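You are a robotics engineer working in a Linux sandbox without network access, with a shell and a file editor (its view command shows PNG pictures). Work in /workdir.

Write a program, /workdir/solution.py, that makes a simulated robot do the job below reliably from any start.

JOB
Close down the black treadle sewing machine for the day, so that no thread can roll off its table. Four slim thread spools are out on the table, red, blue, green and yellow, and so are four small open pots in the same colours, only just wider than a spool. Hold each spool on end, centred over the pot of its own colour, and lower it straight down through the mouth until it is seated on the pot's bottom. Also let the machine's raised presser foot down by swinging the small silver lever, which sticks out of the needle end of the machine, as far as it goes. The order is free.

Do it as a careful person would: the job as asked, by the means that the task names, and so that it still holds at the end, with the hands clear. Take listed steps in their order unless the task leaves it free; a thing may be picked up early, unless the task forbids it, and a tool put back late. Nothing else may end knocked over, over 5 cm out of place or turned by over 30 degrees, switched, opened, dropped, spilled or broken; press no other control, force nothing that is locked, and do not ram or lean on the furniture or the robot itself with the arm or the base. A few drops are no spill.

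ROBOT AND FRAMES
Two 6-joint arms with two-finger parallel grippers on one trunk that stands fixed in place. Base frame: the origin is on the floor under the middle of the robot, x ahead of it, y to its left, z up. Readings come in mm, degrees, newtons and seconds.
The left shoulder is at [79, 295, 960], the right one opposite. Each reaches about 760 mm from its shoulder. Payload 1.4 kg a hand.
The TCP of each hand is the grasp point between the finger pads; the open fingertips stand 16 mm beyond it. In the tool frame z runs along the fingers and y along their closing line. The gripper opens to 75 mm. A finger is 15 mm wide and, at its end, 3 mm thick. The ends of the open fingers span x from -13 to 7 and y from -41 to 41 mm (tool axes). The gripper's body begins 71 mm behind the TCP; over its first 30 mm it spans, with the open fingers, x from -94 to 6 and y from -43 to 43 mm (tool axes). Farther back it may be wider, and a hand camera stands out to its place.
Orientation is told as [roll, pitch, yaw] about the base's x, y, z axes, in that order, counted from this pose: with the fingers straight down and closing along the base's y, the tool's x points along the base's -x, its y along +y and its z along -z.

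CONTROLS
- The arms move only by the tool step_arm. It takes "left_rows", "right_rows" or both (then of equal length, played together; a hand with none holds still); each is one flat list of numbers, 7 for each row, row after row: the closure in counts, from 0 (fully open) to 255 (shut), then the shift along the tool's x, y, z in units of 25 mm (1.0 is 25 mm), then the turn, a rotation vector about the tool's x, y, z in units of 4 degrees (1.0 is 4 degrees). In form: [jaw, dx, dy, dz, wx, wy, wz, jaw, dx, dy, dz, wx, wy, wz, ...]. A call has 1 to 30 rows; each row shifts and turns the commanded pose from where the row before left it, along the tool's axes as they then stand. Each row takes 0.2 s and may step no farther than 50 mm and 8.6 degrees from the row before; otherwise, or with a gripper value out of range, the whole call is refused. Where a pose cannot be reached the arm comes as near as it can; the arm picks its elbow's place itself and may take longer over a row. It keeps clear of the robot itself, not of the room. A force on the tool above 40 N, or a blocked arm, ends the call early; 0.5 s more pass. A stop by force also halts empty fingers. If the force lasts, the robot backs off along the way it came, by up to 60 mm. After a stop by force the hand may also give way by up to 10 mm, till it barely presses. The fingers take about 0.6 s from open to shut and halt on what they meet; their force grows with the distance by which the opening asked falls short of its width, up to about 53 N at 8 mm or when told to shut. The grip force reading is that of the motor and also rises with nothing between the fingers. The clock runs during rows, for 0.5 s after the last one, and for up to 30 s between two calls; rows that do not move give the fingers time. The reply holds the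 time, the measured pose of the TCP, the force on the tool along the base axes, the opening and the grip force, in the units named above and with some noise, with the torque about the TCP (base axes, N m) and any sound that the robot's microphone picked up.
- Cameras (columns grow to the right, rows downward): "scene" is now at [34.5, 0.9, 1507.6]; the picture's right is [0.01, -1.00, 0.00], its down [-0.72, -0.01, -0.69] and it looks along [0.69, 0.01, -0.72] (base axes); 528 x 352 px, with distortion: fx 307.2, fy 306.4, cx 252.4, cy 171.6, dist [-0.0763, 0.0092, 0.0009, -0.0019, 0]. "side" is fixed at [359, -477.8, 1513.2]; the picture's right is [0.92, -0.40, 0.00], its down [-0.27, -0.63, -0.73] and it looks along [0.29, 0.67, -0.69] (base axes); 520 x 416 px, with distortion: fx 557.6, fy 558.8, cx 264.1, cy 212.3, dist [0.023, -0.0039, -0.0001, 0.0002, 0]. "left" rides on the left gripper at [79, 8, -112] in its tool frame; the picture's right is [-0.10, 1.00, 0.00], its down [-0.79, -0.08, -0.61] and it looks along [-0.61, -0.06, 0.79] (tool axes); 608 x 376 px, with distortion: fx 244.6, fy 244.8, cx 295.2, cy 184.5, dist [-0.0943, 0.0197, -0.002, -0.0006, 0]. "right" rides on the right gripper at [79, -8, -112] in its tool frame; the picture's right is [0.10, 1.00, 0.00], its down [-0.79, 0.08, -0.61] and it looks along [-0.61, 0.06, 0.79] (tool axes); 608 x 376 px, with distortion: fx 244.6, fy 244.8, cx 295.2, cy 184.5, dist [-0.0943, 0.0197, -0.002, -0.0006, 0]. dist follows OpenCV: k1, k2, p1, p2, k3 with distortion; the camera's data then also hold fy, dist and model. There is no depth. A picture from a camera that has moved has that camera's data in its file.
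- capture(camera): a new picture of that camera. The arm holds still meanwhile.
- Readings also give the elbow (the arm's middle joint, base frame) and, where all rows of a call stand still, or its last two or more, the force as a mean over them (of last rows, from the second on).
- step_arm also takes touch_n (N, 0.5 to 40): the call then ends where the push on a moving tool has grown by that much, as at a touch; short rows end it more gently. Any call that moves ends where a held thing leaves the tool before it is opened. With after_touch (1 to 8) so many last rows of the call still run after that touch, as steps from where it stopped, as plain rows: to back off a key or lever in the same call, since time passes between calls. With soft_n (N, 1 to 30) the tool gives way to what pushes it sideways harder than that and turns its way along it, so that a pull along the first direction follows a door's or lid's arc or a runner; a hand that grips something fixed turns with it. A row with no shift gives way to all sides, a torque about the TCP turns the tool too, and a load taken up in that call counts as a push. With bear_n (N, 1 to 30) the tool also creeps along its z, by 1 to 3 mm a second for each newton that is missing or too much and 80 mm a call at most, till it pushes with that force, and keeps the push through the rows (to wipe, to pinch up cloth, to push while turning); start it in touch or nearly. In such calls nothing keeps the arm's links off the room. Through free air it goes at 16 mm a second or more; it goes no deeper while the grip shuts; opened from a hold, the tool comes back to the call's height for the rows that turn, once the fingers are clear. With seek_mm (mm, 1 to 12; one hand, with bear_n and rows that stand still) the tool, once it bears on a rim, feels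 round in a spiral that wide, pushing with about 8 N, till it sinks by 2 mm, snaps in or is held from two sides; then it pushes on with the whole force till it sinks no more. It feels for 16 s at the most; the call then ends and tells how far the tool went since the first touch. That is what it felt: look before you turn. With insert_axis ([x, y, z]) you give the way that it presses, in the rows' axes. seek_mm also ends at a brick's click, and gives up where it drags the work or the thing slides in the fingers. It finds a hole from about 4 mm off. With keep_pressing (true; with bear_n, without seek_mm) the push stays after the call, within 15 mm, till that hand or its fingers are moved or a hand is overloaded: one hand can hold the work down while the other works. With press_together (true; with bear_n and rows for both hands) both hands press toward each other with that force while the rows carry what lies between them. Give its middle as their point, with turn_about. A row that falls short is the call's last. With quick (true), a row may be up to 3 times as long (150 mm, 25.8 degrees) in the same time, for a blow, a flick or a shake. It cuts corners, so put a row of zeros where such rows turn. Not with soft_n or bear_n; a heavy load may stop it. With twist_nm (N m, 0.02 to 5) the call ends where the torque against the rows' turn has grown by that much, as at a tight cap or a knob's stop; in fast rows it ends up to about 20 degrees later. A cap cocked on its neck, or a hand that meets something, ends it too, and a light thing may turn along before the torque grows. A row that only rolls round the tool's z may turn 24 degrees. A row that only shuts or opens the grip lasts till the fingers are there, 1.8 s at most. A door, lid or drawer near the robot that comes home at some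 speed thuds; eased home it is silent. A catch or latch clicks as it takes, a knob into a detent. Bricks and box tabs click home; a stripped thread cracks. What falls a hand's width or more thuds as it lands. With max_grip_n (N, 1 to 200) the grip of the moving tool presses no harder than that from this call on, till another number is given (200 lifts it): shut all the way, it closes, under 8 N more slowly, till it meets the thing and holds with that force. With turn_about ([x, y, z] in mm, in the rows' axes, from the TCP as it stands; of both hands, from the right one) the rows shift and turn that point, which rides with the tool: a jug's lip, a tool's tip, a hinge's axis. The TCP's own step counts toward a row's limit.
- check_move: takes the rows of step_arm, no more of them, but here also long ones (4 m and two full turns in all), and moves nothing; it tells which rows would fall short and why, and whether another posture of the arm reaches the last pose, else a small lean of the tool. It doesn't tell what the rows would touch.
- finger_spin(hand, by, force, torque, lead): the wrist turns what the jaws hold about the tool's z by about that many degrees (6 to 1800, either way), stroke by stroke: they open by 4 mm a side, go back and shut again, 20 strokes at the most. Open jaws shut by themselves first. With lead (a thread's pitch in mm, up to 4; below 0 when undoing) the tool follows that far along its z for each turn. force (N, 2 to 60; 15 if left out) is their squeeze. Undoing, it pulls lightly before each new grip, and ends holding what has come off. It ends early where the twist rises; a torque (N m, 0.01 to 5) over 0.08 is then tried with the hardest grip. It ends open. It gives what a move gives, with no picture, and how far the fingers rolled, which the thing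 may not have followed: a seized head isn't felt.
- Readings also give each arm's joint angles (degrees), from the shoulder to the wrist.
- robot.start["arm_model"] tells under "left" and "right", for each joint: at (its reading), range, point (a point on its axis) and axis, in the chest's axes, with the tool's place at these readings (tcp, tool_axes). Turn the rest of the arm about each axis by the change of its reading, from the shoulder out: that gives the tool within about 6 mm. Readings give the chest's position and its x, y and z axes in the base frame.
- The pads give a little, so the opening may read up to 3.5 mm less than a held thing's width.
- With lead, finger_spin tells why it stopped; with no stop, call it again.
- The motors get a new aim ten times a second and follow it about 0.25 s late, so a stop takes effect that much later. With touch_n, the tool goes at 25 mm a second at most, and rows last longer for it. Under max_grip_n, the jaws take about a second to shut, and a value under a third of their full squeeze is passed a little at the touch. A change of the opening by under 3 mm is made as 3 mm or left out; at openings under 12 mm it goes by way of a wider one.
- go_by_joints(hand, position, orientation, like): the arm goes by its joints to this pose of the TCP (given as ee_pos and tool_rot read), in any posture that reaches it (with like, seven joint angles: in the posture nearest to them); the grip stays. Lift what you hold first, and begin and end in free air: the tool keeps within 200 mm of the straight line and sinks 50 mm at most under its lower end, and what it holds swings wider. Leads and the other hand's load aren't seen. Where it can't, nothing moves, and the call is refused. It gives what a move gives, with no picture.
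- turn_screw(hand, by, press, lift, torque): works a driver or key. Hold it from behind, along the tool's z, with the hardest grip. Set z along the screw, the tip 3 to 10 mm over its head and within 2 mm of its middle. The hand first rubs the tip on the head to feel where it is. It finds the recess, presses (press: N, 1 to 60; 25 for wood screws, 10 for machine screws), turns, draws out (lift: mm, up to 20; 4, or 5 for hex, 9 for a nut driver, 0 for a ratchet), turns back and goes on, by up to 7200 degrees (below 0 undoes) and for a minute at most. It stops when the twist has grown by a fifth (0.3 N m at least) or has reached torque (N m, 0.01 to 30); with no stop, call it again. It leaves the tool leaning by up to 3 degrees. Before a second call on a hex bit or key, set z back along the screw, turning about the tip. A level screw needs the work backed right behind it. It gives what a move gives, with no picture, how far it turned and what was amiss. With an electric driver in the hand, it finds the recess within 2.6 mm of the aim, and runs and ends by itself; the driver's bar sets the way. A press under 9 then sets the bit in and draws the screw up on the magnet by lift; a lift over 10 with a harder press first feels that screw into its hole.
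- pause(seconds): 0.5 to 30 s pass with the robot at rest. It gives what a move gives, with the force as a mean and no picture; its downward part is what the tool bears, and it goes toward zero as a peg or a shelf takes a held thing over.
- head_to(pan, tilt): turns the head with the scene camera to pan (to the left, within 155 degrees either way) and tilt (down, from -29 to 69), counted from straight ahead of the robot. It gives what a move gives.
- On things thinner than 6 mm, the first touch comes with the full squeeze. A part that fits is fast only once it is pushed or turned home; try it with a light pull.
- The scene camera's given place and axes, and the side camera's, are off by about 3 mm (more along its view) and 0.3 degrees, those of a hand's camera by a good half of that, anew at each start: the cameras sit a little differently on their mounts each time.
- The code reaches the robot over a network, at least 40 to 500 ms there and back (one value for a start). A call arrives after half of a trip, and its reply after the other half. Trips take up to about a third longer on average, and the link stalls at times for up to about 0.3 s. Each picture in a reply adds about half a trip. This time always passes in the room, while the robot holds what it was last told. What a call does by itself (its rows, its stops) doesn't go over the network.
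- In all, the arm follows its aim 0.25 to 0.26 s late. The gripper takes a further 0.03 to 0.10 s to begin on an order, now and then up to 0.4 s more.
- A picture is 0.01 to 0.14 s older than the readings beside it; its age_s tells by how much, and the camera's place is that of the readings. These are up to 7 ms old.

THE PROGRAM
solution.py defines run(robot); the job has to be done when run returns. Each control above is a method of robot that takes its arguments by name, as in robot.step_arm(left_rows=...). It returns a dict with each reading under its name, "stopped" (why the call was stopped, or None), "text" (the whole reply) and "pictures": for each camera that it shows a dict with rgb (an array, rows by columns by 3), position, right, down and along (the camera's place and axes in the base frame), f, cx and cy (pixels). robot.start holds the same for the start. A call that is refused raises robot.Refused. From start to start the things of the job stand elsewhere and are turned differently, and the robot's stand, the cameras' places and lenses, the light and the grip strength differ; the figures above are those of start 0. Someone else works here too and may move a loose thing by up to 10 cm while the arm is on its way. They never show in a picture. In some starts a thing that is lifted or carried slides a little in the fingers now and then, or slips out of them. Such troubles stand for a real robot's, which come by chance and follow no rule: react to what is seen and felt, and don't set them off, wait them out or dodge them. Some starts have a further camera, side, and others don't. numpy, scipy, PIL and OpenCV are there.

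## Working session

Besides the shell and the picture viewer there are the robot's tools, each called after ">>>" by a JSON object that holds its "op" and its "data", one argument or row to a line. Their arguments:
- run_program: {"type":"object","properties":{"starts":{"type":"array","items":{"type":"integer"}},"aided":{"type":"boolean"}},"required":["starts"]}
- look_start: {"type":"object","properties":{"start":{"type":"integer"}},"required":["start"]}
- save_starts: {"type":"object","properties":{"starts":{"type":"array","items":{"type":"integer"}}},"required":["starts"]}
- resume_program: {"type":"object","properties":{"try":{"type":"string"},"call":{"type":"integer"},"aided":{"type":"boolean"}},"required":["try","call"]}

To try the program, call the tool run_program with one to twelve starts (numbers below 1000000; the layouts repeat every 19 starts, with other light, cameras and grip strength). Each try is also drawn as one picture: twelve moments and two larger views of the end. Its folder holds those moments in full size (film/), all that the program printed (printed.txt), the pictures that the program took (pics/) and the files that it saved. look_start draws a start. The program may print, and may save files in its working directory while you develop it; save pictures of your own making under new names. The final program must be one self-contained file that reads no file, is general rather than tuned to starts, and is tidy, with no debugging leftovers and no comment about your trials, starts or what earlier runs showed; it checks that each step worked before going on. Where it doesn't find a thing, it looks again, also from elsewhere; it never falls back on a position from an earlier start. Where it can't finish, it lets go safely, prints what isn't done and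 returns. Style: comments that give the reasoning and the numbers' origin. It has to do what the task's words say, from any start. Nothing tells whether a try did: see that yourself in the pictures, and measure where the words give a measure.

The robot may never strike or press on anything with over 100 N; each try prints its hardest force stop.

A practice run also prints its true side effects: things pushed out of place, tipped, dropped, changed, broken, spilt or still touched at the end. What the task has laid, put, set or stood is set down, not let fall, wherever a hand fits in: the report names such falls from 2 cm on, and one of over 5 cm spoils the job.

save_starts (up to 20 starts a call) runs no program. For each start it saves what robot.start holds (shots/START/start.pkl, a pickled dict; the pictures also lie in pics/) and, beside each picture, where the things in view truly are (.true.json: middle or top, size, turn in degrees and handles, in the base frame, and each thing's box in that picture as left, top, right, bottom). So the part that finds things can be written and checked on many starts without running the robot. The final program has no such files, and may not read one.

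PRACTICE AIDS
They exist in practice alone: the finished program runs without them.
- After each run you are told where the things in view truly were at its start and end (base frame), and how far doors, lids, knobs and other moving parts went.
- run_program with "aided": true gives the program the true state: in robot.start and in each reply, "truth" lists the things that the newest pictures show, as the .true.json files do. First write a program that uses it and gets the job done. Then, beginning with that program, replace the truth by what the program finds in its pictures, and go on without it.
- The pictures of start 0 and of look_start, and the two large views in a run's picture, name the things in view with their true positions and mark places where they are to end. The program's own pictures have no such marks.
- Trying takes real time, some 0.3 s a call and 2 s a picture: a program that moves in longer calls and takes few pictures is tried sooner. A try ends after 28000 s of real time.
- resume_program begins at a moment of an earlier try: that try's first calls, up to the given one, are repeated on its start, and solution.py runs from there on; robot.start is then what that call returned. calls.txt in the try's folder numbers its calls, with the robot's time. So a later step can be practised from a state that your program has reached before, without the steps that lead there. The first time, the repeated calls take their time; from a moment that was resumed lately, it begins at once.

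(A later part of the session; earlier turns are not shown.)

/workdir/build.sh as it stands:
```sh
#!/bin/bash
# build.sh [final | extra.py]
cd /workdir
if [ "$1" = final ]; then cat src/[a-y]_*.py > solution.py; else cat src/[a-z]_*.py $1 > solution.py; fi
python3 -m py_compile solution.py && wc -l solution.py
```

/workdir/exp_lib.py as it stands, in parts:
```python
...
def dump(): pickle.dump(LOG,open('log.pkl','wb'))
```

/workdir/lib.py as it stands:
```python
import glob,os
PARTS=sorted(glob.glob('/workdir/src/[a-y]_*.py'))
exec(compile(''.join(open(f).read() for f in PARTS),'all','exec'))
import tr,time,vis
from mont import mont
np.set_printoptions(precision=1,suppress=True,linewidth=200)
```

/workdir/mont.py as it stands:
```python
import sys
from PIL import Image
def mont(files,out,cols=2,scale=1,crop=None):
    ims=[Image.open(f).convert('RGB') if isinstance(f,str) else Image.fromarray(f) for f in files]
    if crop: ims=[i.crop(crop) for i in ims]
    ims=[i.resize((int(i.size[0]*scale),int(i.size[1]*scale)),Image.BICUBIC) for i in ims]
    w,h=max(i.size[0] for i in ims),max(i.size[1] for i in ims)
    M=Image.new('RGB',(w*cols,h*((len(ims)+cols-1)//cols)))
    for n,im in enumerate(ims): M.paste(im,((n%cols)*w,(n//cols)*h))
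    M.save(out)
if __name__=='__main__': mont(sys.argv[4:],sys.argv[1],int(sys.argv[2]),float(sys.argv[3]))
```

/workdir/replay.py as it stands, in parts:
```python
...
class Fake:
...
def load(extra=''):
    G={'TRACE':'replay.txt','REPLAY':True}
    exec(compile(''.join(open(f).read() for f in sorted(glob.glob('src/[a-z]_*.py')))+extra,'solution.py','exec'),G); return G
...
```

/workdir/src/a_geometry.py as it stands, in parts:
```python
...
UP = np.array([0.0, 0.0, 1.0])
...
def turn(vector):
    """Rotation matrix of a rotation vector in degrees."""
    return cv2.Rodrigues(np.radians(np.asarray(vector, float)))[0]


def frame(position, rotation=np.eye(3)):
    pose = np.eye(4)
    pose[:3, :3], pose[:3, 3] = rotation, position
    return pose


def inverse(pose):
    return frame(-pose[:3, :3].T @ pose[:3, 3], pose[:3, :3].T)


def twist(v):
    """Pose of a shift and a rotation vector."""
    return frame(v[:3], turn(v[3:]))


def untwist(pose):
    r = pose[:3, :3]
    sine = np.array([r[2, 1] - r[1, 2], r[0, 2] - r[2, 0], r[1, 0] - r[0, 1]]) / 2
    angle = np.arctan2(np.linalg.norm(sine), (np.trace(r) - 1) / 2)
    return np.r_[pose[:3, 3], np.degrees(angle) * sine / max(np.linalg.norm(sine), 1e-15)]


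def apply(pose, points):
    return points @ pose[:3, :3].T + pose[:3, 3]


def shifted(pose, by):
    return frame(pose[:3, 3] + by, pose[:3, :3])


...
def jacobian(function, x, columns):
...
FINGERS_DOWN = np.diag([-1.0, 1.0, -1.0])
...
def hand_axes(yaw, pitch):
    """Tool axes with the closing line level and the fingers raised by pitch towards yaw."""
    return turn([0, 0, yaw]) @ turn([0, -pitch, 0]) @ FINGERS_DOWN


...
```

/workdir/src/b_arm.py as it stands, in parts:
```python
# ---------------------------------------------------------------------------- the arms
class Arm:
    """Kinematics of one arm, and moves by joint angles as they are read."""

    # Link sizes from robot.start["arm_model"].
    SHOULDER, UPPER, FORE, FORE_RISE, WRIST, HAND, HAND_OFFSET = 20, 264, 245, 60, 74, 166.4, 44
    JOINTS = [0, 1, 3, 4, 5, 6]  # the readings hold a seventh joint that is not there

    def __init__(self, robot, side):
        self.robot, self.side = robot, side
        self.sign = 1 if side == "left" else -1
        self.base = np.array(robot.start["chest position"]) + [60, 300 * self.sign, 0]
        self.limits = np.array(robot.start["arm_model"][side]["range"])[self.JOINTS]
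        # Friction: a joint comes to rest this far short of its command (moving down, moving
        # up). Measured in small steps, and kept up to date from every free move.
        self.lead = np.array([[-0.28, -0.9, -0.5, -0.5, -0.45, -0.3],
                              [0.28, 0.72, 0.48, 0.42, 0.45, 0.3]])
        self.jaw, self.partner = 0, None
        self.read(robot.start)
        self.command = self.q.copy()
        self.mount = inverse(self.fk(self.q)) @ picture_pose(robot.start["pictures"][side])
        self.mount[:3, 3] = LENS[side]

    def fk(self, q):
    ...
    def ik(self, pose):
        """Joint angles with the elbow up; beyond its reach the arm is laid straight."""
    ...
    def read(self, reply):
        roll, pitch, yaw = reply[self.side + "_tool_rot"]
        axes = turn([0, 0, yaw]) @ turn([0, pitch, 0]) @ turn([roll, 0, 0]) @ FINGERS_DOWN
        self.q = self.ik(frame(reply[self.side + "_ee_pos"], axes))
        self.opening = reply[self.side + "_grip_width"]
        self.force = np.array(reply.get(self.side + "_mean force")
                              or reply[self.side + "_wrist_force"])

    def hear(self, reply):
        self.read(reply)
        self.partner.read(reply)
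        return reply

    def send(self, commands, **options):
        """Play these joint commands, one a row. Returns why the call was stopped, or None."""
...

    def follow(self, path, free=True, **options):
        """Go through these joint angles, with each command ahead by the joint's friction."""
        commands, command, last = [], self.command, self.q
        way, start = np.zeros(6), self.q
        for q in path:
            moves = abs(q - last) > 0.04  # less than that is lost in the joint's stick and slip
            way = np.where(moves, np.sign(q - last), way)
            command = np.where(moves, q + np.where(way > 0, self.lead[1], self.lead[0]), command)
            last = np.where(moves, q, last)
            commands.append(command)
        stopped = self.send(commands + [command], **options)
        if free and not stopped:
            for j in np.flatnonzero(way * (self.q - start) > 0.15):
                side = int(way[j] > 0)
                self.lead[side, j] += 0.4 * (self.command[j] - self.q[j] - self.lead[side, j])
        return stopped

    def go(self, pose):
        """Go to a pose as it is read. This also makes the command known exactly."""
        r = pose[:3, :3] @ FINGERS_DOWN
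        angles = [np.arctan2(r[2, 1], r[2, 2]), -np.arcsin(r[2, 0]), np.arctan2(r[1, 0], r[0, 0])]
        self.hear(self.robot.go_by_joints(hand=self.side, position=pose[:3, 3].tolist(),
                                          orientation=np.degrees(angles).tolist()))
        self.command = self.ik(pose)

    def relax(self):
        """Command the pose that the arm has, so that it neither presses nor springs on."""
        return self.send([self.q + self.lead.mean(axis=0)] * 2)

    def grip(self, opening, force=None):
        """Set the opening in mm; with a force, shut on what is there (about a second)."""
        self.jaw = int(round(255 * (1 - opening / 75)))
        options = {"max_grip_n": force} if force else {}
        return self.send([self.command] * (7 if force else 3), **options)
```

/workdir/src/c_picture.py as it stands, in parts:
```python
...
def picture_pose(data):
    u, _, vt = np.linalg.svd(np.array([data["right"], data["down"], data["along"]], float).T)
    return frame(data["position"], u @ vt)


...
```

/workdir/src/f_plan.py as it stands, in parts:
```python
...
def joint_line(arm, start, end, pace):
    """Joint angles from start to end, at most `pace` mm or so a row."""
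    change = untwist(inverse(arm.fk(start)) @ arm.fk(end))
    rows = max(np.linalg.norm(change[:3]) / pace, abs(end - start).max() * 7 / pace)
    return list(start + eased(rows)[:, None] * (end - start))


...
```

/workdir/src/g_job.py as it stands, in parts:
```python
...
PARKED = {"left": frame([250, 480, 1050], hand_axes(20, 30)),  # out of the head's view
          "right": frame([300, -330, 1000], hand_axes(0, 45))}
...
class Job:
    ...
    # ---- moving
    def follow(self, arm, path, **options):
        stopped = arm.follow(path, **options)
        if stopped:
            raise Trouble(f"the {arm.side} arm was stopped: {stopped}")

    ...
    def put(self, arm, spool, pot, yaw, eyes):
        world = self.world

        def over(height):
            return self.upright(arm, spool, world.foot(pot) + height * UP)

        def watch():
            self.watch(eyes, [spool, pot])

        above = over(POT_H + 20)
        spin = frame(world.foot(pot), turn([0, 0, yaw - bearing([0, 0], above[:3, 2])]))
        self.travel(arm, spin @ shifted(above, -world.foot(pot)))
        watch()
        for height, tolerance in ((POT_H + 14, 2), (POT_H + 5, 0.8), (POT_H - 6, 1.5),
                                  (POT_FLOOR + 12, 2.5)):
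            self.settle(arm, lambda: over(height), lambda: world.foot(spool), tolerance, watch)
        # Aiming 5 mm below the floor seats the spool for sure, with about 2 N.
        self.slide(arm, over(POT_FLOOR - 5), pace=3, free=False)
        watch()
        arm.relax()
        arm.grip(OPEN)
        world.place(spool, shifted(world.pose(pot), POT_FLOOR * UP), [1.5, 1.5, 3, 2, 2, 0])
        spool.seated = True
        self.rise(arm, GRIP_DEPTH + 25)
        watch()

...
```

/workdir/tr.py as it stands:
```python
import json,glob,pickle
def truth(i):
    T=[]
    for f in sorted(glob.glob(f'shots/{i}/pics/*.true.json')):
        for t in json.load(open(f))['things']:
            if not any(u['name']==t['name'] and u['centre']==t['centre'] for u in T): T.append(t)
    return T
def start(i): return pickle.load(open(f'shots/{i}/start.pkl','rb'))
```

```bash
cd /workdir; cat > t6.py <<'E'
from lib import *
import replay,sys
np.set_printoptions(precision=2,suppress=True,linewidth=200)
F=replay.Fake(sys.argv[1]); A={s:Arm(F,s) for s in('left','right')}; s=sys.argv[2]; a=A[s]
for n,(name,kw,r) in enumerate(F.log):
    if isinstance(r,str): continue
    if name=='capture':
        if kw['camera']==s:
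            T=picture_pose(r['pictures'][s])@inverse(a.mount); print(n,'   pic',T[:3,3],a.ik(T))
    else:
        a.read(r); J=np.array(r[s+'_joint angles'])[a.JOINTS]; print(n,name[:4],r[s+'_ee_pos'],a.q,'J-q',J-a.q,'fk(J)-pos',a.fk(J)[:3,3]-r[s+'_ee_pos'])
E
python3 t6.py 007 left | tail -24; python3 t6.py 007 right | tail -24 | cut -c1-170 | head -12
```

```text
1 go_b [250.2, 481.9, 1050.6] [-48.28 -16.07 103.88  65.34  76.56 -24.83] J-q [ 0.18  0.07  0.02 -0.04  0.14  0.13] fk(J)-pos [ 0.46 -0.25 -0.38]
2 go_b [250.1, 481.1, 1049.5] [-48.13 -16.2  104.21  65.2   76.67 -24.71] J-q [ 0.03 -0.   -0.01 -0.1   0.03  0.01] fk(J)-pos [0.32 0.28 0.17]
3 head [250.1, 481.2, 1049.4] [-48.14 -16.19 104.22  65.18  76.67 -24.73] J-q [ 0.04 -0.01  0.08 -0.08  0.03  0.03] fk(J)-pos [ 0.13 -0.03 -0.29]
7 step [249.9, 481.1, 1049.2] [-48.17 -16.24 104.31  65.15  76.66 -24.75] J-q [ 0.07  0.04 -0.01 -0.05  0.04  0.05] fk(J)-pos [ 0.33  0.07 -0.09]
9 step [250.1, 480.9, 1049.3] [-48.23 -16.25 104.31  65.17  76.4  -24.98] J-q [ 0.03  0.05 -0.01 -0.07 -0.    0.08] fk(J)-pos [ 0.38  0.13 -0.09]
10 step [528.8, 124.8, 918.1] [20.53 29.89 84.87 30.43 90.11  0.02] J-q [ 0.07  0.11 -0.07 -0.03  0.09  0.08] fk(J)-pos [ 0.21 -0.57 -0.38]
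11 step [528.8, 111.4, 914.8] [22.06 30.98 84.05 29.98 90.58  0.54] J-q [ 0.04  0.12 -0.15  0.02  0.02  0.06] fk(J)-pos [ 0.35 -0.54 -0.17]
12    pic [528.4  111.16 914.96] [22.14 30.9  84.14 29.96 90.72  0.62]
13 step [592.4, 79.6, 870.0] [22.87 51.06 60.25 34.01 91.55  0.8 ] J-q [ 0.03 -0.06  0.05 -0.11  0.05 -0.  ] fk(J)-pos [ 0.22 -0.23  0.47]
14    pic [591.82  79.45 870.12] [22.93 50.86 60.62 33.79 91.64  0.86]
16 step [602.8, 74.6, 846.1] [22.97 55.08 58.53 31.22 91.72  0.87] J-q [-0.07  0.02 -0.13 -0.02 -0.02  0.03] fk(J)-pos [0.81 0.37 0.6 ]
17    pic [602.3   74.66 846.16] [22.99 54.9  58.85 31.04 91.72  0.88]
19 step [599.7, 74.2, 817.2] [23.06 56.56 62.3  26.37 91.52  1.03] J-q [ 0.04  0.04 -0.1  -0.07  0.08  0.07] fk(J)-pos [ 0.49 -0.49  0.28]
20    pic [599.25  74.03 816.94] [23.11 56.44 62.61 26.13 91.63  1.1 ]
22 step [599.9, 77.3, 812.8] [22.79 56.99 62.34 26.28 91.5   0.73] J-q [ 0.01  0.01 -0.04  0.02 -0.   -0.03] fk(J)-pos [ 0.07 -0.16  0.13]
23    pic [599.43  77.16 813.08] [22.83 56.84 62.58 26.17 91.54  0.76]
25 step [601.8, 78.9, 814.0] [22.61 56.84 62.51 25.87 91.68  0.83] J-q [-0.01  0.16 -0.21  0.13  0.02 -0.03] fk(J)-pos [ 0.21  0.15 -0.53]
26    pic [601.26  78.55 814.16] [22.68 56.75 62.64 25.85 91.74  0.87]
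28 step [599.5, 79.2, 813.3] [22.63 56.84 62.42 26.56 91.59  1.02] J-q [-0.03  0.06 -0.02 -0.06  0.01 -0.02] fk(J)-pos [ 0.32  0.28 -0.33]
29    pic [598.97  79.03 813.51] [22.68 56.65 62.76 26.35 91.63  1.04]
31 step [600.3, 78.9, 813.7] [22.6  56.76 62.62 26.14 91.41  0.74] J-q [ 0.    0.14 -0.22  0.16 -0.01 -0.04] fk(J)-pos [ 0.11 -0.05 -0.39]
32    pic [600.02  78.68 813.89] [22.66 56.72 62.64 26.19 91.53  0.77]
34 step [600.6, 77.2, 814.2] [22.78 56.7  62.74 25.78 91.56  0.8 ] J-q [ 0.02  0.1  -0.14  0.02 -0.06 -0.  ] fk(J)-pos [ 0.21 -0.49 -0.22]
35    pic [599.97  76.87 814.11] [22.84 56.58 62.98 25.66 91.59  0.81]
1 go_b [265.3, -60.6, 1000.7] [43.68 16.36 81.09 82.42 89.57 43.58] J-q [ 0.02  0.04  0.11 -0.12  0.03  0.02] fk(J)-pos [ 0.06  0.13 -0.71]
2 go_b [300.8, -330.3, 1001.6] [-10.82 -38.57 133.94  40.1   82.72  -7.34] J-q [-0.08  0.07  0.06 -0.1  -0.02 -0.06] fk(J)-pos [ 0.18 -0.36 -0.45]
3 head [300.8, -330.3, 1001.5] [-10.88 -38.56 133.95  40.09  82.57  -7.59] J-q [-0.12  0.06  0.05 -0.09 -0.07 -0.11] fk(J)-pos [ 0.2  -0.43 -0.31]
7 step [416.2, -137.4, 905.7] [ 18.17   4.37 125.92   8.86  69.18 -22.25] J-q [-0.07  0.03 -0.02  0.04 -0.08 -0.05] fk(J)-pos [ 0.08 -0.27 -0.08]
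8    pic [ 415.38 -137.57  906.66] [ 18.14   4.14 125.91   9.16  69.07 -22.26]
9 step [416.3, -137.3, 905.8] [ 18.18   4.39 125.88   8.88  69.19 -22.24] J-q [-0.08  0.11 -0.08  0.02 -0.09 -0.06] fk(J)-pos [ 0.41 -0.23 -0.22]
10 step [416.6, -136.9, 906.1] [ 18.19   4.42 125.82   8.84  69.09 -22.28] J-q [ 0.01  0.08 -0.02  0.06  0.01 -0.02] fk(J)-pos [-0.17 -0.01 -0.52]
11 step [416.6, -136.9, 906.2] [ 18.19   4.41 125.81   8.86  69.09 -22.28] J-q [ 0.01  0.09 -0.01  0.04  0.01 -0.02] fk(J)-pos [-0.17 -0.01 -0.62]
13 step [416.8, -136.6, 906.3] [ 18.2    4.48 125.7    8.92  69.04 -22.35] J-q [-0.    0.02 -0.   -0.02  0.06  0.05] fk(J)-pos [ 0.16 -0.14 -0.11]
15    pic [ 416.11 -136.85  907.54] [ 18.21   4.18 125.72   9.18  69.07 -22.26]
16 step [416.9, -136.5, 906.4] [ 18.26   4.46 125.71   8.88  69.17 -22.28] J-q [-0.06  0.04 -0.01  0.02 -0.07 -0.02] fk(J)-pos [ 0.06 -0.24 -0.21]
18    pic [ 416.28 -136.62  907.58] [ 18.23   4.22 125.68   9.15  69.08 -22.25]
```

```bash
cd /workdir; python3 - <<'E'
s=open('src/b_arm.py').read()
s=s.replace('np.array(robot.start["chest position"]) + [60','np.round(robot.start["chest position"]) + [60')
old=s[s.index("        self.q = self.ik(frame(reply"):s.index("        self.opening = reply")]
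new='''        # Angles and pose are each rounded to a tenth; together they give the joints more finely.
        pose = frame(reply[self.side + "_ee_pos"], axes)
        q = np.array(reply[self.side + "_joint angles"])[self.JOINTS]
        miss, J = jacobian(lambda v: untwist(inverse(pose) @ self.fk(v)) * np.repeat([0.4, 0.8], 3),
                           q, range(6))
        self.q = q - np.linalg.solve(J.T @ J + np.eye(6), J.T @ miss)
'''
s=s.replace(old,new)
old=s[s.index("    def follow("):s.index("    def go(")]
new='''    def follow(self, path, free=True, **options):
        """Go through these joint angles. Each command runs ahead by its joint's friction; that
        lead is put on gently, lest the joint jump, and taken off at the end, lest it creep."""
        path = np.array([self.q] * RAMP + list(path) + [path[-1]] * HOLD)
        ways = np.sign(np.diff(path, axis=0, prepend=[self.q]).round(6))
        for k in range(len(ways) - 2, -1, -1):  # before a joint moves, and after it has stopped
            ways[k] = np.where(ways[k], ways[k], ways[k + 1])
        for k in range(1, len(ways)):
            ways[k] = np.where(ways[k], ways[k], ways[k - 1])
        rest, band = self.lead.mean(axis=0), (self.lead[1] - self.lead[0]) / 2
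        commands, share, start = [], np.zeros(6), self.q
        for q, way in zip(path, ways):
            share += np.clip(way - share, -1 / RAMP, 1 / RAMP)
            commands.append(q + rest + share * band)
        stopped = self.send(commands + [path[-1] + rest], **options)
        if free and not stopped:
            for j in np.flatnonzero(way * (path[-1] - start) > 0.1):
                side = int(way[j] > 0)
                self.lead[side, j] += 0.35 * np.clip(path[-1, j] - self.q[j], -0.4, 0.4)
        return stopped

    def spare(self, goal, point):
        """Joint angles that do as well as the goal's for a point of the tool, but move fewer
        joints: each joint that moves at all comes to rest a little off."""
        def placing(q):
            pose = self.fk(q)
            spin = pose[:3, :3] @ untwist(inverse(self.fk(goal)) @ pose)[3:]
            return np.r_[apply(pose, point), spin] / [0.5, 0.5, 1.2, 0.7, 0.7, 1.5]

        J, ways = jacobian(placing, goal, range(6))[1], []
        for moving in map(np.array, itertools.product((False, True), repeat=6)):
            off = np.where(moving, 0, self.q - goal)
            off[moving] = -np.linalg.pinv(J[:, moving]) @ J @ off
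            ways.append((((J @ off) ** 2).sum() + ((J * self.JUMP)[:, moving] ** 2).sum(), goal + off))
        return min(ways, key=lambda way: way[0])[1]

'''
s=s.replace(old,new)
s=s.replace('''    JOINTS = [0''','''    JUMP = np.array([0.07, 0.12, 0.12, 0.15, 0.1, 0.1])  # scatter of each joint's rest, degrees
    JOINTS = [0''')
s=s.replace("class Arm:","RAMP, HOLD = 3, 2\n\n\nclass Arm:")
s=s.replace(s[s.index("    def relax("):s.index("    def grip(")],"")
s=s.replace("[[-0.28, -0.9, -0.5, -0.5, -0.45, -0.3]","[[-0.22, -1.0, -0.35, -0.42, -0.35, -0.25]").replace("[0.28, 0.72, 0.48, 0.42, 0.45, 0.3]","[0.22, 0.6, 0.48, 0.33, 0.3, 0.25]")
open('src/b_arm.py','w').write(s)
s=open('src/g_job.py').read().replace("        arm.relax()\n",""); open('src/g_job.py','w').write(s)
E
cat > x.py <<'E'

def EXPERIMENT(job):
    global RAMP,HOLD
    rng=np.random.default_rng(1); out=[]
    for side,arm in job.arms.items(): arm.go(PARKED[side])
    for side,p,yaw,pitch in (('left',[560,90,900],-15,35),('right',[640,-60,900],35,55)):
        arm=job.arms[side]; arm.go(frame(p,hand_axes(yaw,pitch))); P0=frame(p,hand_axes(yaw,pitch))
        point=P0[:3,:3].T@(-50*UP)
        for name,RAMP,HOLD,rows,spare in (('r1',1,1,3,0),('r3',3,2,4,0),('r3s',3,2,4,1),('r5slow',5,2,10,0),('r5slows',5,2,10,1)):
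            for k in range(16):
                kind='down' if k%4==0 else 'fine'
                if k%8==0: arm.follow(joint_line(arm,arm.q,arm.ik(shifted(P0,20*UP)),10)); aim=shifted(P0,20*UP)
                aim=shifted(aim,-9*UP if kind=='down' else np.r_[rng.normal(0,1,2),0]*(k%4==1))
                if k%4>1: kind='again'
                q=arm.ik(aim); q=arm.spare(q,point) if spare else q; q0=arm.q
                arm.follow(list(q0+((1-np.cos(np.linspace(0,np.pi,rows+1)[1:]))/2)[:,None]*(q-q0)))
                out.append((side,name,kind,q-q0,arm.q-q0,apply(arm.fk(arm.q),point)-apply(aim,point),arm.lead.copy()))
        arm.go(PARKED[side])
    pickle.dump(out,open('fine.pkl','wb'))
E
./build.sh x.py
```

```text
1351 solution.py
```

>>> {"op": "run_program", "data": {
  "starts": [0],
  "aided": true
}}

```text
start 0: the program ran to its end; ended at 583 s after 186 calls; force stops 0; side effects: none; picture: runs/008_start0/film.png
truly, at the start (base frame, mm): thread spool middle [457.0, 155.0, 788.0], turned -41.0 degrees; bead pot middle [434.0, 107.0, 779.0], turned -101.0 degrees; thread spool middle [509.0, 122.0, 788.0], turned -67.0 degrees; bead pot middle [484.0, 57.0, 779.0], turned 20.0 degrees; thread spool middle [601.0, 78.0, 788.0], turned 122.0 degrees; bead pot middle [569.0, 5.0, 779.0], turned -110.0 degrees; thread spool middle [655.0, -121.0, 788.0], turned -65.0 degrees; bead pot middle [731.0, -64.0, 779.0], turned -143.0 degrees; treadle machine foot lever middle [687.0, 194.0, 847.0], turned to 50.0 degrees (shut 0.0, open 50.0); red sash middle [254.0, 347.0, 727.0], its own corners [[176.0, 344.0, 605.0], [292.0, 226.0, 761.0], [386.0, 294.0, 762.0], [258.0, 421.0, 627.0]], 54% lying open; tied bundle middle [436.0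, 461.0, 798.0], turned -45.0 degrees; treadle machine needle bar middle [718.0, 173.0, 881.0], slid to 0.0 (shut 0.0, open 28.0); rag ball middle [709.0, 328.0, 799.0], turned -45.0 degrees
truly, at the end (base frame, mm): thread spool middle [457.0, 155.0, 788.0], turned -41.0 degrees; bead pot middle [434.0, 107.0, 779.0], turned -101.0 degrees; thread spool middle [509.0, 122.0, 788.0], turned -67.0 degrees; bead pot middle [484.0, 57.0, 779.0], turned 20.0 degrees; thread spool middle [601.0, 78.0, 788.0], turned 122.0 degrees; bead pot middle [569.0, 5.0, 779.0], turned -110.0 degrees; thread spool middle [655.0, -121.0, 788.0], turned -65.0 degrees; bead pot middle [731.0, -64.0, 779.0], turned -143.0 degrees; treadle machine foot lever middle [687.0, 194.0, 847.0], turned to 50.0 degrees (shut 0.0, open 50.0); tied bundle middle [436.0, 461.0, 798.0], turned -45.0 degrees; red sash middle [254.0, 347.0, 727.0], its own corners [[176.0, 344.0, 605.0], [292.0, 226.0, 761.0], [386.0, 294.0, 762.0], [258.0, 421.0, 627.0]], 54% lying open; pattern box middle [618.0, 519.0, 812.0], turned -45.0 degrees
truly, parts that move: treadle machine foot lever turns from 0 (shut) to 50 (open) degrees: 50 at the start, 50 to 50 on the way, 50 at the end; treadle machine needle bar slides from 0 (shut) to 28 (open) mm: 0 at the start, 0 to 0 on the way, 0 at the end; treadle machine presser foot slides from 0 (shut) to 12 (open) mm: 11.5 at the start, 11.5 to 11.5 on the way, 11.5 at the end
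```

```bash
cd /workdir; cat > t7.py <<'E'
import pickle,sys,glob,numpy as np
np.set_printoptions(precision=2,suppress=True,linewidth=200)
O=pickle.load(open(sorted(glob.glob('runs/*/fine.pkl'))[-1],'rb'))
keys=list(dict.fromkeys((o[0],o[1]) for o in O))
for k in keys:
    s='%5s %8s'%k
    for kind in ('down','fine','again'):
        M=np.array([o[5] for o in O if o[:2]==k and o[2]==kind]); s+=' | %s xy %.2f z %.2f'%(kind,np.sqrt((M[:,:2]**2).sum(1).mean()),np.sqrt((M[:,2]**2).mean()))
    E=np.array([o[4]-o[3] for o in O if o[:2]==k]); print(s,'| jerr',np.sqrt((E**2).mean(0)))
    print('      lead',[o for o in O if o[:2]==k][-1][6].ravel())
for o in O[64:80]: print(o[2][:4],o[3],o[4],o[5])
E
python3 t7.py
```

```text
 left       r1 | down xy 0.94 z 0.85 | fine xy 1.07 z 1.61 | again xy 0.93 z 0.66 | jerr [0.08 0.08 0.24 0.21 0.09 0.11]
      lead [-0.28 -0.97 -0.64 -0.45 -0.35 -0.3   0.2   0.7   0.23  0.56  0.38  0.35]
 left       r3 | down xy 1.53 z 1.41 | fine xy 0.91 z 1.20 | again xy 1.18 z 1.16 | jerr [0.1  0.11 0.2  0.24 0.12 0.1 ]
      lead [-0.38 -0.9  -0.77 -0.16 -0.46 -0.2   0.35  0.82  0.09  0.66  0.41  0.34]
 left      r3s | down xy 1.57 z 1.49 | fine xy 1.22 z 1.53 | again xy 1.61 z 1.26 | jerr [0.07 0.18 0.33 0.2  0.09 0.12]
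      lead [-0.41 -0.7  -1.07  0.08 -0.55 -0.34  0.35  1.13 -0.17  0.53  0.25  0.27]
 left   r5slow | down xy 2.54 z 2.37 | fine xy 1.23 z 0.80 | again xy 1.42 z 1.29 | jerr [0.08 0.25 0.36 0.16 0.15 0.11]
      lead [-0.44 -0.6  -1.58  0.1  -0.51 -0.25  0.47  1.36 -0.53  1.    0.54  0.33]
 left  r5slows | down xy 2.21 z 1.59 | fine xy 2.15 z 1.97 | again xy 1.87 z 1.93 | jerr [0.1  0.19 0.39 0.28 0.1  0.1 ]
      lead [-0.44 -0.42 -1.82  0.23 -0.37 -0.24  0.71  1.77 -0.54  0.91  0.71  0.55]
right       r1 | down xy 1.22 z 0.87 | fine xy 1.21 z 1.28 | again xy 1.36 z 2.10 | jerr [0.05 0.14 0.19 0.21 0.18 0.08]
      lead [-0.25 -1.03 -0.54 -0.3  -0.38 -0.3   0.22  0.91  0.19  0.38  0.35  0.25]
right       r3 | down xy 1.38 z 1.35 | fine xy 0.69 z 1.30 | again xy 1.67 z 1.83 | jerr [0.09 0.13 0.22 0.2  0.1  0.12]
      lead [-0.27 -1.16 -0.47 -0.33 -0.38 -0.39  0.22  0.68  0.15  0.45  0.33  0.3 ]
right      r3s | down xy 0.97 z 0.85 | fine xy 0.93 z 1.15 | again xy 0.85 z 0.72 | jerr [0.06 0.02 0.1  0.24 0.09 0.12]
      lead [-0.27 -1.07 -0.55 -0.22 -0.44 -0.47  0.22  0.68  0.26  0.59  0.33  0.31]
right   r5slow | down xy 1.17 z 1.95 | fine xy 1.95 z 1.67 | again xy 1.72 z 1.80 | jerr [0.08 0.13 0.22 0.23 0.14 0.14]
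      lead [-0.41 -1.14 -0.27 -0.2  -0.36 -0.53  0.27  0.83  0.27  0.16  0.51  0.36]
right  r5slows | down xy 0.88 z 0.23 | fine xy 0.91 z 0.61 | again xy 0.58 z 0.78 | jerr [0.06 0.05 0.12 0.21 0.12 0.15]
      lead [-0.41 -1.07 -0.29 -0.41 -0.34 -0.69  0.26  0.83  0.23 -0.03  0.52  0.18]
down [ 0.    1.07  0.   -0.66 -0.39  0.  ] [-0.03  0.71  0.49 -0.92 -0.33  0.  ] [-0.42  0.82  0.88]
fine [0.   0.   0.   0.   0.   0.44] [-0.09 -0.05  0.08 -0.04 -0.07  0.31] [-0.32  0.97  0.92]
agai [0.  0.  0.  0.  0.  0.5] [-0.03 -0.01  0.18  0.    0.01  0.47] [-1.23  1.04 -0.09]
agai [ 0.    0.    0.   -0.36 -0.52 -1.18] [ 0.04 -0.05  0.7  -0.89 -0.64 -1.08] [-1.31 -0.34 -2.51]
down [ 0.    0.    1.66 -2.11  0.   -0.66] [-0.07  0.01  1.7  -1.41 -0.1  -0.7 ] [-3.11  1.79 -1.51]
fine [ 0.    0.    0.   -0.68  0.   -0.11] [-0.06 -0.03  0.42 -0.68 -0.   -0.31] [-1.67  1.62 -2.6 ]
agai [ 0.    0.   -0.39  0.    0.    0.6 ] [-0.04 -0.06 -0.49  0.01 -0.08  0.5 ] [0.66 0.08 0.89]
agai [0.   0.14 0.   0.   0.   0.16] [-0.09  0.03  0.59 -0.1  -0.12  0.21] [-1.78  1.31 -2.81]
down [ 0.    1.36  0.   -0.55  0.    0.81] [-0.06  1.27  0.39 -0.7   0.04  0.66] [-0.66  1.46 -1.12]
fine [ 0.    0.    0.   -0.63 -0.39 -0.78] [-0.11  0.04  0.43 -0.78 -0.51 -0.57] [-1.25  1.02 -2.82]
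agai [ 0.    0.   -0.32  0.    0.    0.21] [-0.06 -0.04 -0.23  0.22 -0.02  0.26] [-0.94  1.09 -1.44]
agai [ 0.    0.   -0.27  0.   -0.4  -0.72] [-0.08  0.01  0.32 -0.12 -0.6  -0.8 ] [-2.24  1.22 -3.33]
down [ 0.    0.76  0.   -0.83  0.    0.  ] [-0.02  0.17  0.52 -0.81  0.02  0.02] [-1.39  1.11  2.41]
fine [ 0.    0.34  0.   -0.49  0.    0.23] [0.03 0.13 0.19 0.02 0.09 0.21] [-2.72  1.46  0.07]
agai [ 0.    0.    0.   -0.63  0.    0.  ] [-0.14 -0.05  0.16 -0.86 -0.11 -0.1 ] [0.73 1.1  1.  ]
agai [0.52 0.   0.   0.   1.   0.  ] [ 0.22 -0.04  0.38 -0.01  0.81 -0.02] [-0.72  2.69 -0.84]
```

```bash
cd /workdir; sed -n 8,9p runs/008_start0/calls.txt | cut -c1-600; cat > t8.py <<'E'
from lib import *
import replay,sys
np.set_printoptions(precision=2,suppress=True,linewidth=200)
F=replay.Fake('008'); print(F.log[8][2]['text'][:900])
for s in ('left','right'):
  a=Arm(F,s)
  for hyp in ('mine','rotfirst','mid','r2','r3'):
    out=[]
    for n,(name,kw,r) in enumerate(F.log):
        if name=='go_by_joints' and kw['hand']==s:
            o=kw['orientation']; T=frame(kw['position'],turn([0,0,o[2]])@turn([0,o[1],0])@turn([o[0],0,0])@FINGERS_DOWN)
        if name=='step_arm' and s+'_rows' in kw:
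            R=np.array(kw[s+'_rows']).reshape(-1,7)[:,1:]
            if hyp=='r2': R=R.round(2)
            if hyp=='r3': R=R.round(3)
            for v in R*[25,25,25,4,4,4]:
                f={'rotfirst':1,'mid':.5}.get(hyp,0); T=T@frame(turn(f*v[3:])@v[:3],turn(v[3:]))
            a.read(r); out.append(a.ik(T)-a.q)
    out=np.array(out); print(s,hyp,*[out[k:k+18].mean(0)[1:4] for k in range(0,90,18)])
E
python3 t8.py
```

```text
8 15.0 s step_arm
9 16.9 s step_arm
time: 15.0
left_ee_pos: [560.1, 89.9, 911.0]
left_tool_rot: [0.0, -35.1, -15.0]
left_wrist_force: [5.6, -3.6, 1.0]
left_moment: [0.02, 0.12, 0.01]
left_grip_width: 75.0
left_finger_force: 0.0
left_joint angles: [23.7, 40.2, 0.0, 70.0, 35.0, 95.0, 7.2]
left_elbow: [233.9, 223.0, 1161.9]
right_ee_pos: [300.3, -330.5, 1000.9]
right_tool_rot: [0.0, -44.9, -0.2]
right_wrist_force: [0.7, 0.6, 1.9]
right_moment: [0.0, 0.05, -0.08]
right_grip_width: 75.0
right_finger_force: 0.0
right_joint angles: [-11.0, -38.5, 0.0, 134.1, 40.0, 82.4, -7.7]
right_elbow: [-82.1, -272.1, 1167.0]
left joints allow a turn about the tool's z of: [130.0, -110.0]
chest position: [0.2, -0.1, 959.9]
chest axes: [[1.0, 0.0, 0.0], [0.0, 1.0, 0.0], [0.0, 0.0, 1.0]]
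head pan, tilt: [0.7, 46.0]
left mine [-0.13 -0.13  0.  ] [-0.06 -0.34  0.24] [ 0.17 -0.66  0.3 ] [ 0.45 -1.15  0.52] [ 0.64 -1.41  0.57]
left rotfirst [-0.68  0.72 -0.29] [-1.52  1.93 -0.56] [-1.9   2.55 -0.84] [-2.26  3.04 -0.95] [-2.73  3.81 -1.28]
left mid [-0.41  0.3  -0.15] [-0.8   0.8  -0.16] [-0.87  0.97 -0.28] [-0.92  0.98 -0.24] [-1.07  1.26 -0.39]
left r2 [-0.3   0.11 -0.11] [-0.38  0.05  0.21] [-0.19 -0.39  0.51] [-0.   -1.    0.99] [ 0.02 -0.74  0.31]
left r3 [-0.12 -0.16  0.02] [-0.03 -0.38  0.25] [ 0.26 -0.83  0.38] [ 0.55 -1.36  0.65] [ 0.76 -1.64  0.72]
right mine [-0.06 -0.2   0.04] [-0.2  -0.1   0.06] [-0.19 -0.15  0.17] [-0.18  0.04 -0.04] [-0.11  0.02 -0.2 ]
right rotfirst [-0.91  1.23 -0.54] [-2.34  3.49 -1.38] [-3.07  4.65 -1.74] [-3.63  5.75 -2.29] [-4.21  6.76 -2.85]
right mid [-0.49  0.52 -0.26] [-1.28  1.72 -0.68] [-1.65  2.3  -0.81] [-1.93  2.96 -1.2 ] [-2.2   3.49 -1.58]
right r2 [ 0.01 -0.25 -0.11] [ 0.07 -0.93  0.62] [ 0.33 -1.21  0.68] [ 0.32 -0.71  0.23] [ 0.19  0.28 -0.99]
right r3 [-0.05 -0.21  0.03] [-0.2  -0.07 -0.  ] [-0.21 -0.09  0.08] [-0.22  0.17 -0.19] [-0.14  0.11 -0.29]
```

```bash
cd /workdir; cat > t8.py <<'E'
from lib import *
import replay,sys
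np.set_printoptions(precision=2,suppress=True,linewidth=200)
F=replay.Fake('008')
for s in ('left','right'):
    a=Arm(F,s); D=[];TQ=[];S=[]
    for n,(name,kw,r) in enumerate(F.log):
        if name=='go_by_joints' and kw['hand']==s:
            o=kw['orientation']; T=frame(kw['position'],turn([0,0,o[2]])@turn([0,o[1],0])@turn([o[0],0,0])@FINGERS_DOWN); a.read(r); print('go',a.ik(T)-a.q)
        if name=='step_arm' and s+'_rows' in kw:
            R=np.array(kw[s+'_rows']).reshape(-1,7)[:,1:]*[25,25,25,4,4,4]
            for v in R: T=T@twist(v)
            a.read(r); P=a.fk(a.q)
            J=jacobian(lambda q:np.r_[a.fk(q)[:3,3]/1000,np.radians(P[:3,:3]@untwist(inverse(P)@a.fk(q))[3:])],a.q,range(6))[1]*180/np.pi
            D.append(a.ik(T)-a.q); TQ.append(-J.T@np.r_[r[s+'_wrist_force'],r[s+'_moment']]); S.append(R)
    D=np.array(D);TQ=np.array(TQ)
    for k in range(0,90,9): print(s,k,'cmd-q',D[k:k+9].mean(0),'torque',TQ[k:k+9].mean(0))
    dD,dT=np.diff(D,axis=0),np.diff(TQ,axis=0); k=(dD*dT).sum(0)/(dD**2).sum(0); print('k Nm/deg',k,'resid deg',(dD-dT/k).std(0))
    import pickle; pickle.dump((D,TQ,S),open(f'v/{s}.pkl','wb'))
E
python3 t8.py
```

```text
go [ 0.04 -0.49  0.54 -0.19 -0.32 -0.11]
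go [-0.49  0.6  -0.48 -0.2   0.21  0.17]
go [-0.14 -0.52  0.5   0.35 -0.32  0.07]
left 0 cmd-q [-0.1  -0.14 -0.06  0.    0.01  0.03] torque [ 0.03 -0.24 -0.21 -0.1   0.   -0.01]
left 9 cmd-q [ 0.   -0.12 -0.2   0.   -0.03  0.06] torque [ 0.16 -0.28 -0.17 -0.03 -0.04  0.  ]
left 18 cmd-q [ 0.07 -0.06 -0.31  0.24  0.06  0.09] torque [ 0.09 -0.37 -0.3  -0.12 -0.02 -0.02]
left 27 cmd-q [-0.05 -0.06 -0.37  0.25 -0.07  0.03] torque [-0.07 -0.26 -0.49 -0.35  0.02 -0.01]
left 36 cmd-q [-0.04  0.06 -0.57  0.29 -0.08 -0.06] torque [-0.14  0.05  0.39  0.36  0.06 -0.03]
left 45 cmd-q [-0.05  0.28 -0.76  0.31 -0.15 -0.04] torque [ 0.31 -0.23 -0.02  0.07 -0.08  0.02]
left 54 cmd-q [-0.04  0.37 -0.98  0.43 -0.08  0.07] torque [ 0.01  0.11  0.25  0.19  0.01 -0.  ]
left 63 cmd-q [ 0.07  0.54 -1.31  0.61  0.05  0.08] torque [-0.03 -0.47 -0.65 -0.41  0.02  0.01]
left 72 cmd-q [ 0.11  0.53 -1.37  0.58  0.07  0.12] torque [-0.14 -0.27 -0.27 -0.12  0.04 -0.03]
left 81 cmd-q [ 0.19  0.74 -1.45  0.56  0.19  0.19] torque [-0.27  0.13  0.57  0.48  0.09 -0.03]
k Nm/deg [ 0.12  0.58  1.59  1.05 -0.1   0.06] resid deg [3.26 1.87 1.27 1.44 1.28 0.97]
go [-0.19 -0.21  0.4  -0.11 -0.48 -0.49]
go [ 0.12  0.59 -1.04  0.04 -0.27 -0.14]
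go [-0.13 -0.33  0.34  0.5   0.38  0.42]
right 0 cmd-q [-0.02 -0.08 -0.17  0.08  0.02 -0.06] torque [ 0.01 -0.03  0.19  0.17 -0.02 -0.01]
right 9 cmd-q [-0.01 -0.03 -0.24 -0.01 -0.08 -0.03] torque [ 0.03 -0.51 -0.94 -0.61  0.04 -0.01]
right 18 cmd-q [ 0.   -0.1  -0.14  0.07  0.01 -0.02] torque [ 0.16  0.4   1.07  0.74 -0.12  0.03]
right 27 cmd-q [ 0.04 -0.3  -0.06  0.05 -0.03 -0.08] torque [ 0.07 -0.5  -0.47 -0.23 -0.04  0.02]
right 36 cmd-q [-0.02 -0.21 -0.18  0.21  0.03 -0.14] torque [-0.17 -0.18 -0.17 -0.1   0.03 -0.03]
right 45 cmd-q [-0.01 -0.17 -0.12  0.13 -0.05 -0.07] torque [-0.05 -0.56 -0.94 -0.6   0.04 -0.02]
right 54 cmd-q [-0.09 -0.14  0.04 -0.08  0.05 -0.09] torque [-0.   -0.28 -0.09  0.   -0.01  0.  ]
right 63 cmd-q [-0.06 -0.22  0.04 -0.01  0.1  -0.15] torque [-0.02 -0.2  -0.2  -0.1   0.02 -0.02]
right 72 cmd-q [-0.06 -0.11 -0.05 -0.09  0.11 -0.18] torque [ 0.1  -0.16  0.15  0.16 -0.05  0.01]
right 81 cmd-q [-0.06 -0.12  0.08 -0.31  0.1  -0.24] torque [-0.08 -0.63 -0.79 -0.47  0.04 -0.04]
k Nm/deg [-1.92 -0.49  1.87  0.62  0.04 -0.05] resid deg [0.26 1.98 0.98 2.01 4.75 2.23]
```

```bash
cd /workdir; python3 - <<'E'
s=open('src/b_arm.py').read()
s=s.replace('''        self.hear(self.robot.go_by_joints(hand=self.side, position=pose[:3, 3].tolist(),
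                                          orientation=np.degrees(angles).tolist()))
''','''        self.hear(self.robot.go_by_joints(
            hand=self.side, position=pose[:3, 3].tolist(), orientation=np.degrees(angles).tolist(),
            like=np.insert(self.ik(pose), 2, 0).tolist()))
''')
s=s.replace('''        path = np.array([self.q] * RAMP''','''        self.go(self.fk(self.command))
        path = np.array([self.q] * RAMP''')
open('src/b_arm.py','w').write(s)
E
cat > x.py <<'E'

def EXPERIMENT(job):
    global RAMP,HOLD
    rng=np.random.default_rng(1); out=[]
    for side,arm in job.arms.items(): arm.go(PARKED[side])
    for side,p,yaw,pitch in (('left',[560,90,900],-15,35),('right',[640,-60,900],35,55)):
        arm=job.arms[side]; arm.go(frame(p,hand_axes(yaw,pitch))); P0=frame(p,hand_axes(yaw,pitch))
        point=P0[:3,:3].T@(-50*UP)
        for name,RAMP,HOLD,rows,spare in (('r2',2,2,3,0),('r2s',2,2,3,1),('go',0,0,0,0),('r4slows',4,3,8,1)):
            for k in range(24):
                kind='down' if k%3==0 else 'fine'
                if k%12==0: arm.go(shifted(P0,25*UP)); aim=shifted(P0,25*UP)
                aim=shifted(aim,-9*UP if kind=='down' else np.r_[rng.normal(0,1,2),0]*(k%3==1))
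                if k%3>1: kind='again'
                q=arm.ik(aim); q=arm.spare(q,point) if spare else q; q0=arm.q
                if name=='go':
                    arm.go(arm.fk(q+np.where(abs(q-q0)<.05,arm.lead.mean(0),np.where(q>q0,arm.lead[1],arm.lead[0]))))
                    arm.send([arm.q+arm.lead.mean(0)])
                else: arm.follow(list(q0+((1-np.cos(np.linspace(0,np.pi,rows+1)[1:]))/2)[:,None]*(q-q0)))
                out.append((side,name,kind,q-q0,arm.q-q0,apply(arm.fk(arm.q),point)-apply(aim,point),arm.lead.copy()))
        arm.go(PARKED[side])
    pickle.dump(out,open('fine.pkl','wb'))
E
./build.sh x.py; sed -i 's/O\[64:80\]/O[24:36]/' t7.py
```

```text
1356 solution.py
```

>>> {"op": "run_program", "data": {
  "starts": [0],
  "aided": true
}}

```text
start 0: the program ran to its end; ended at 651 s after 406 calls; force stops 0; side effects: none; picture: runs/009_start0/film.png
truly, at the start (base frame, mm): thread spool middle [457.0, 155.0, 788.0], turned -41.0 degrees; bead pot middle [434.0, 107.0, 779.0], turned -101.0 degrees; thread spool middle [509.0, 122.0, 788.0], turned -67.0 degrees; bead pot middle [484.0, 57.0, 779.0], turned 20.0 degrees; thread spool middle [601.0, 78.0, 788.0], turned 122.0 degrees; bead pot middle [569.0, 5.0, 779.0], turned -110.0 degrees; thread spool middle [655.0, -121.0, 788.0], turned -65.0 degrees; bead pot middle [731.0, -64.0, 779.0], turned -143.0 degrees; treadle machine foot lever middle [687.0, 194.0, 847.0], turned to 50.0 degrees (shut 0.0, open 50.0); red sash middle [254.0, 347.0, 727.0], its own corners [[176.0, 344.0, 605.0], [292.0, 226.0, 761.0], [386.0, 294.0, 762.0], [258.0, 421.0, 627.0]], 54% lying open; tied bundle middle [436.0, 461.0, 798.0], turned -45.0 degrees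; treadle machine needle bar middle [718.0, 173.0, 881.0], slid to 0.0 (shut 0.0, open 28.0); rag ball middle [709.0, 328.0, 799.0], turned -45.0 degrees
truly, at the end (base frame, mm): thread spool middle [457.0, 155.0, 788.0], turned -41.0 degrees; bead pot middle [434.0, 107.0, 779.0], turned -101.0 degrees; thread spool middle [509.0, 122.0, 788.0], turned -67.0 degrees; bead pot middle [484.0, 57.0, 779.0], turned 20.0 degrees; thread spool middle [601.0, 78.0, 788.0], turned 122.0 degrees; bead pot middle [569.0, 5.0, 779.0], turned -110.0 degrees; thread spool middle [655.0, -121.0, 788.0], turned -65.0 degrees; bead pot middle [731.0, -64.0, 779.0], turned -143.0 degrees; treadle machine foot lever middle [687.0, 194.0, 847.0], turned to 50.0 degrees (shut 0.0, open 50.0); tied bundle middle [436.0, 461.0, 798.0], turned -45.0 degrees; red sash middle [254.0, 347.0, 727.0], its own corners [[176.0, 344.0, 605.0], [292.0, 226.0, 761.0], [386.0, 294.0, 762.0], [258.0, 421.0, 627.0]], 54% lying open; pattern box middle [618.0, 519.0, 812.0], turned -45.0 degrees
truly, parts that move: treadle machine foot lever turns from 0 (shut) to 50 (open) degrees: 50 at the start, 50 to 50 on the way, 50 at the end; treadle machine needle bar slides from 0 (shut) to 28 (open) mm: 0 at the start, 0 to 0 on the way, 0 at the end; treadle machine presser foot slides from 0 (shut) to 12 (open) mm: 11.5 at the start, 11.5 to 11.5 on the way, 11.5 at the end
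```

```bash
cd /workdir; python3 t7.py
```

```text
 left       r2 | down xy 0.86 z 1.79 | fine xy 1.26 z 1.50 | again xy 0.98 z 1.30 | jerr [0.07 0.14 0.22 0.26 0.11 0.09]
      lead [-0.27 -1.09 -0.33 -0.41 -0.47 -0.28  0.35  0.59  0.28  0.36  0.43  0.37]
 left      r2s | down xy 1.68 z 2.77 | fine xy 1.52 z 1.18 | again xy 1.09 z 1.00 | jerr [0.09 0.19 0.18 0.2  0.18 0.14]
      lead [-0.37 -0.98 -0.3  -0.4  -0.55 -0.39  0.35  0.69  0.3   0.12  0.49  0.43]
 left       go | down xy 1.45 z 1.49 | fine xy 1.40 z 0.80 | again xy 1.02 z 0.88 | jerr [0.09 0.1  0.23 0.29 0.14 0.14]
      lead [-0.37 -0.98 -0.3  -0.4  -0.55 -0.39  0.35  0.69  0.3   0.12  0.49  0.43]
 left  r4slows | down xy 1.22 z 1.48 | fine xy 1.48 z 1.69 | again xy 1.21 z 1.08 | jerr [0.08 0.14 0.25 0.27 0.2  0.1 ]
      lead [-0.33 -0.98 -0.39 -0.29 -0.5  -0.35  0.36  0.73  0.31 -0.02  0.57  0.34]
right       r2 | down xy 0.95 z 1.51 | fine xy 0.72 z 1.18 | again xy 1.23 z 1.28 | jerr [0.07 0.12 0.18 0.22 0.11 0.14]
      lead [-0.26 -1.11 -0.41 -0.37 -0.25 -0.3   0.23  0.76  0.29  0.5   0.35  0.29]
right      r2s | down xy 1.36 z 1.46 | fine xy 1.20 z 0.60 | again xy 1.32 z 1.94 | jerr [0.05 0.14 0.2  0.26 0.15 0.12]
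      lead [-0.26 -1.12 -0.45 -0.29 -0.36 -0.36  0.28  0.75  0.45  0.27  0.35  0.35]
right       go | down xy 1.13 z 1.18 | fine xy 1.52 z 2.07 | again xy 1.52 z 1.39 | jerr [0.08 0.18 0.31 0.33 0.15 0.08]
      lead [-0.26 -1.12 -0.45 -0.29 -0.36 -0.36  0.28  0.75  0.45  0.27  0.35  0.35]
right  r4slows | down xy 1.41 z 1.97 | fine xy 1.97 z 2.80 | again xy 1.29 z 1.62 | jerr [0.04 0.16 0.19 0.23 0.14 0.12]
      lead [-0.26 -1.15 -0.36 -0.27 -0.42 -0.42  0.28  0.79  0.39  0.26  0.38  0.43]
down [ 0.    0.   -0.59  0.    0.4   0.  ] [ 0.01 -0.31 -0.69 -0.3   0.33  0.02] [ 1.9  -1.34  4.9 ]
fine [0.   0.   0.69 0.   0.58 0.  ] [-0.09 -0.17  0.8   0.09  0.36 -0.1 ] [-0.74  0.46  1.42]
agai [ 0.    0.19  0.   -0.24  0.    0.15] [-0.02  0.04 -0.03 -0.    0.01  0.3 ] [-0.67  0.31  1.19]
down [ 0.    0.    2.48 -2.88  0.    0.  ] [ 0.17 -0.38  2.35 -2.76 -0.    0.17] [ 0.1  -2.02  4.1 ]
fine [0.   0.44 0.   0.   0.   0.  ] [ 0.02  0.58  0.14  0.06  0.12 -0.21] [-1.14  0.94 -2.13]
agai [ 0.    0.   -0.28  0.    0.    0.31] [ 0.04 -0.38 -0.06 -0.19  0.27  0.12] [0.79 0.54 2.1 ]
down [ 0.    1.27  0.   -0.36  0.    0.63] [ 0.09  1.18 -0.04 -0.71  0.4   0.7 ] [ 2.13 -0.37  1.97]
fine [ 0.   -0.23  0.62  0.   -0.7  -0.67] [ 0.12 -0.67  1.15  0.03 -0.66 -0.69] [-2.41  0.01  0.89]
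agai [ 0.    0.19  0.   -0.57  0.   -0.64] [ 0.06  0.15  0.14 -0.71  0.18 -0.4 ] [-0.15 -0.38 -0.05]
down [ 0.    0.    2.2  -2.56  0.   -0.17] [-0.06  0.13  1.96 -2.59 -0.22 -0.19] [ 0.91 -0.88  0.28]
fine [0.   0.   0.   0.29 0.34 0.68] [ 0.02 -0.13  0.07  0.78  0.44  0.59] [-2.13  1.14 -0.23]
agai [ 0.    0.    0.   -0.49  0.    0.2 ] [-0.09  0.   -0.01 -0.51 -0.03  0.29] [0.32 0.48 0.67]
```

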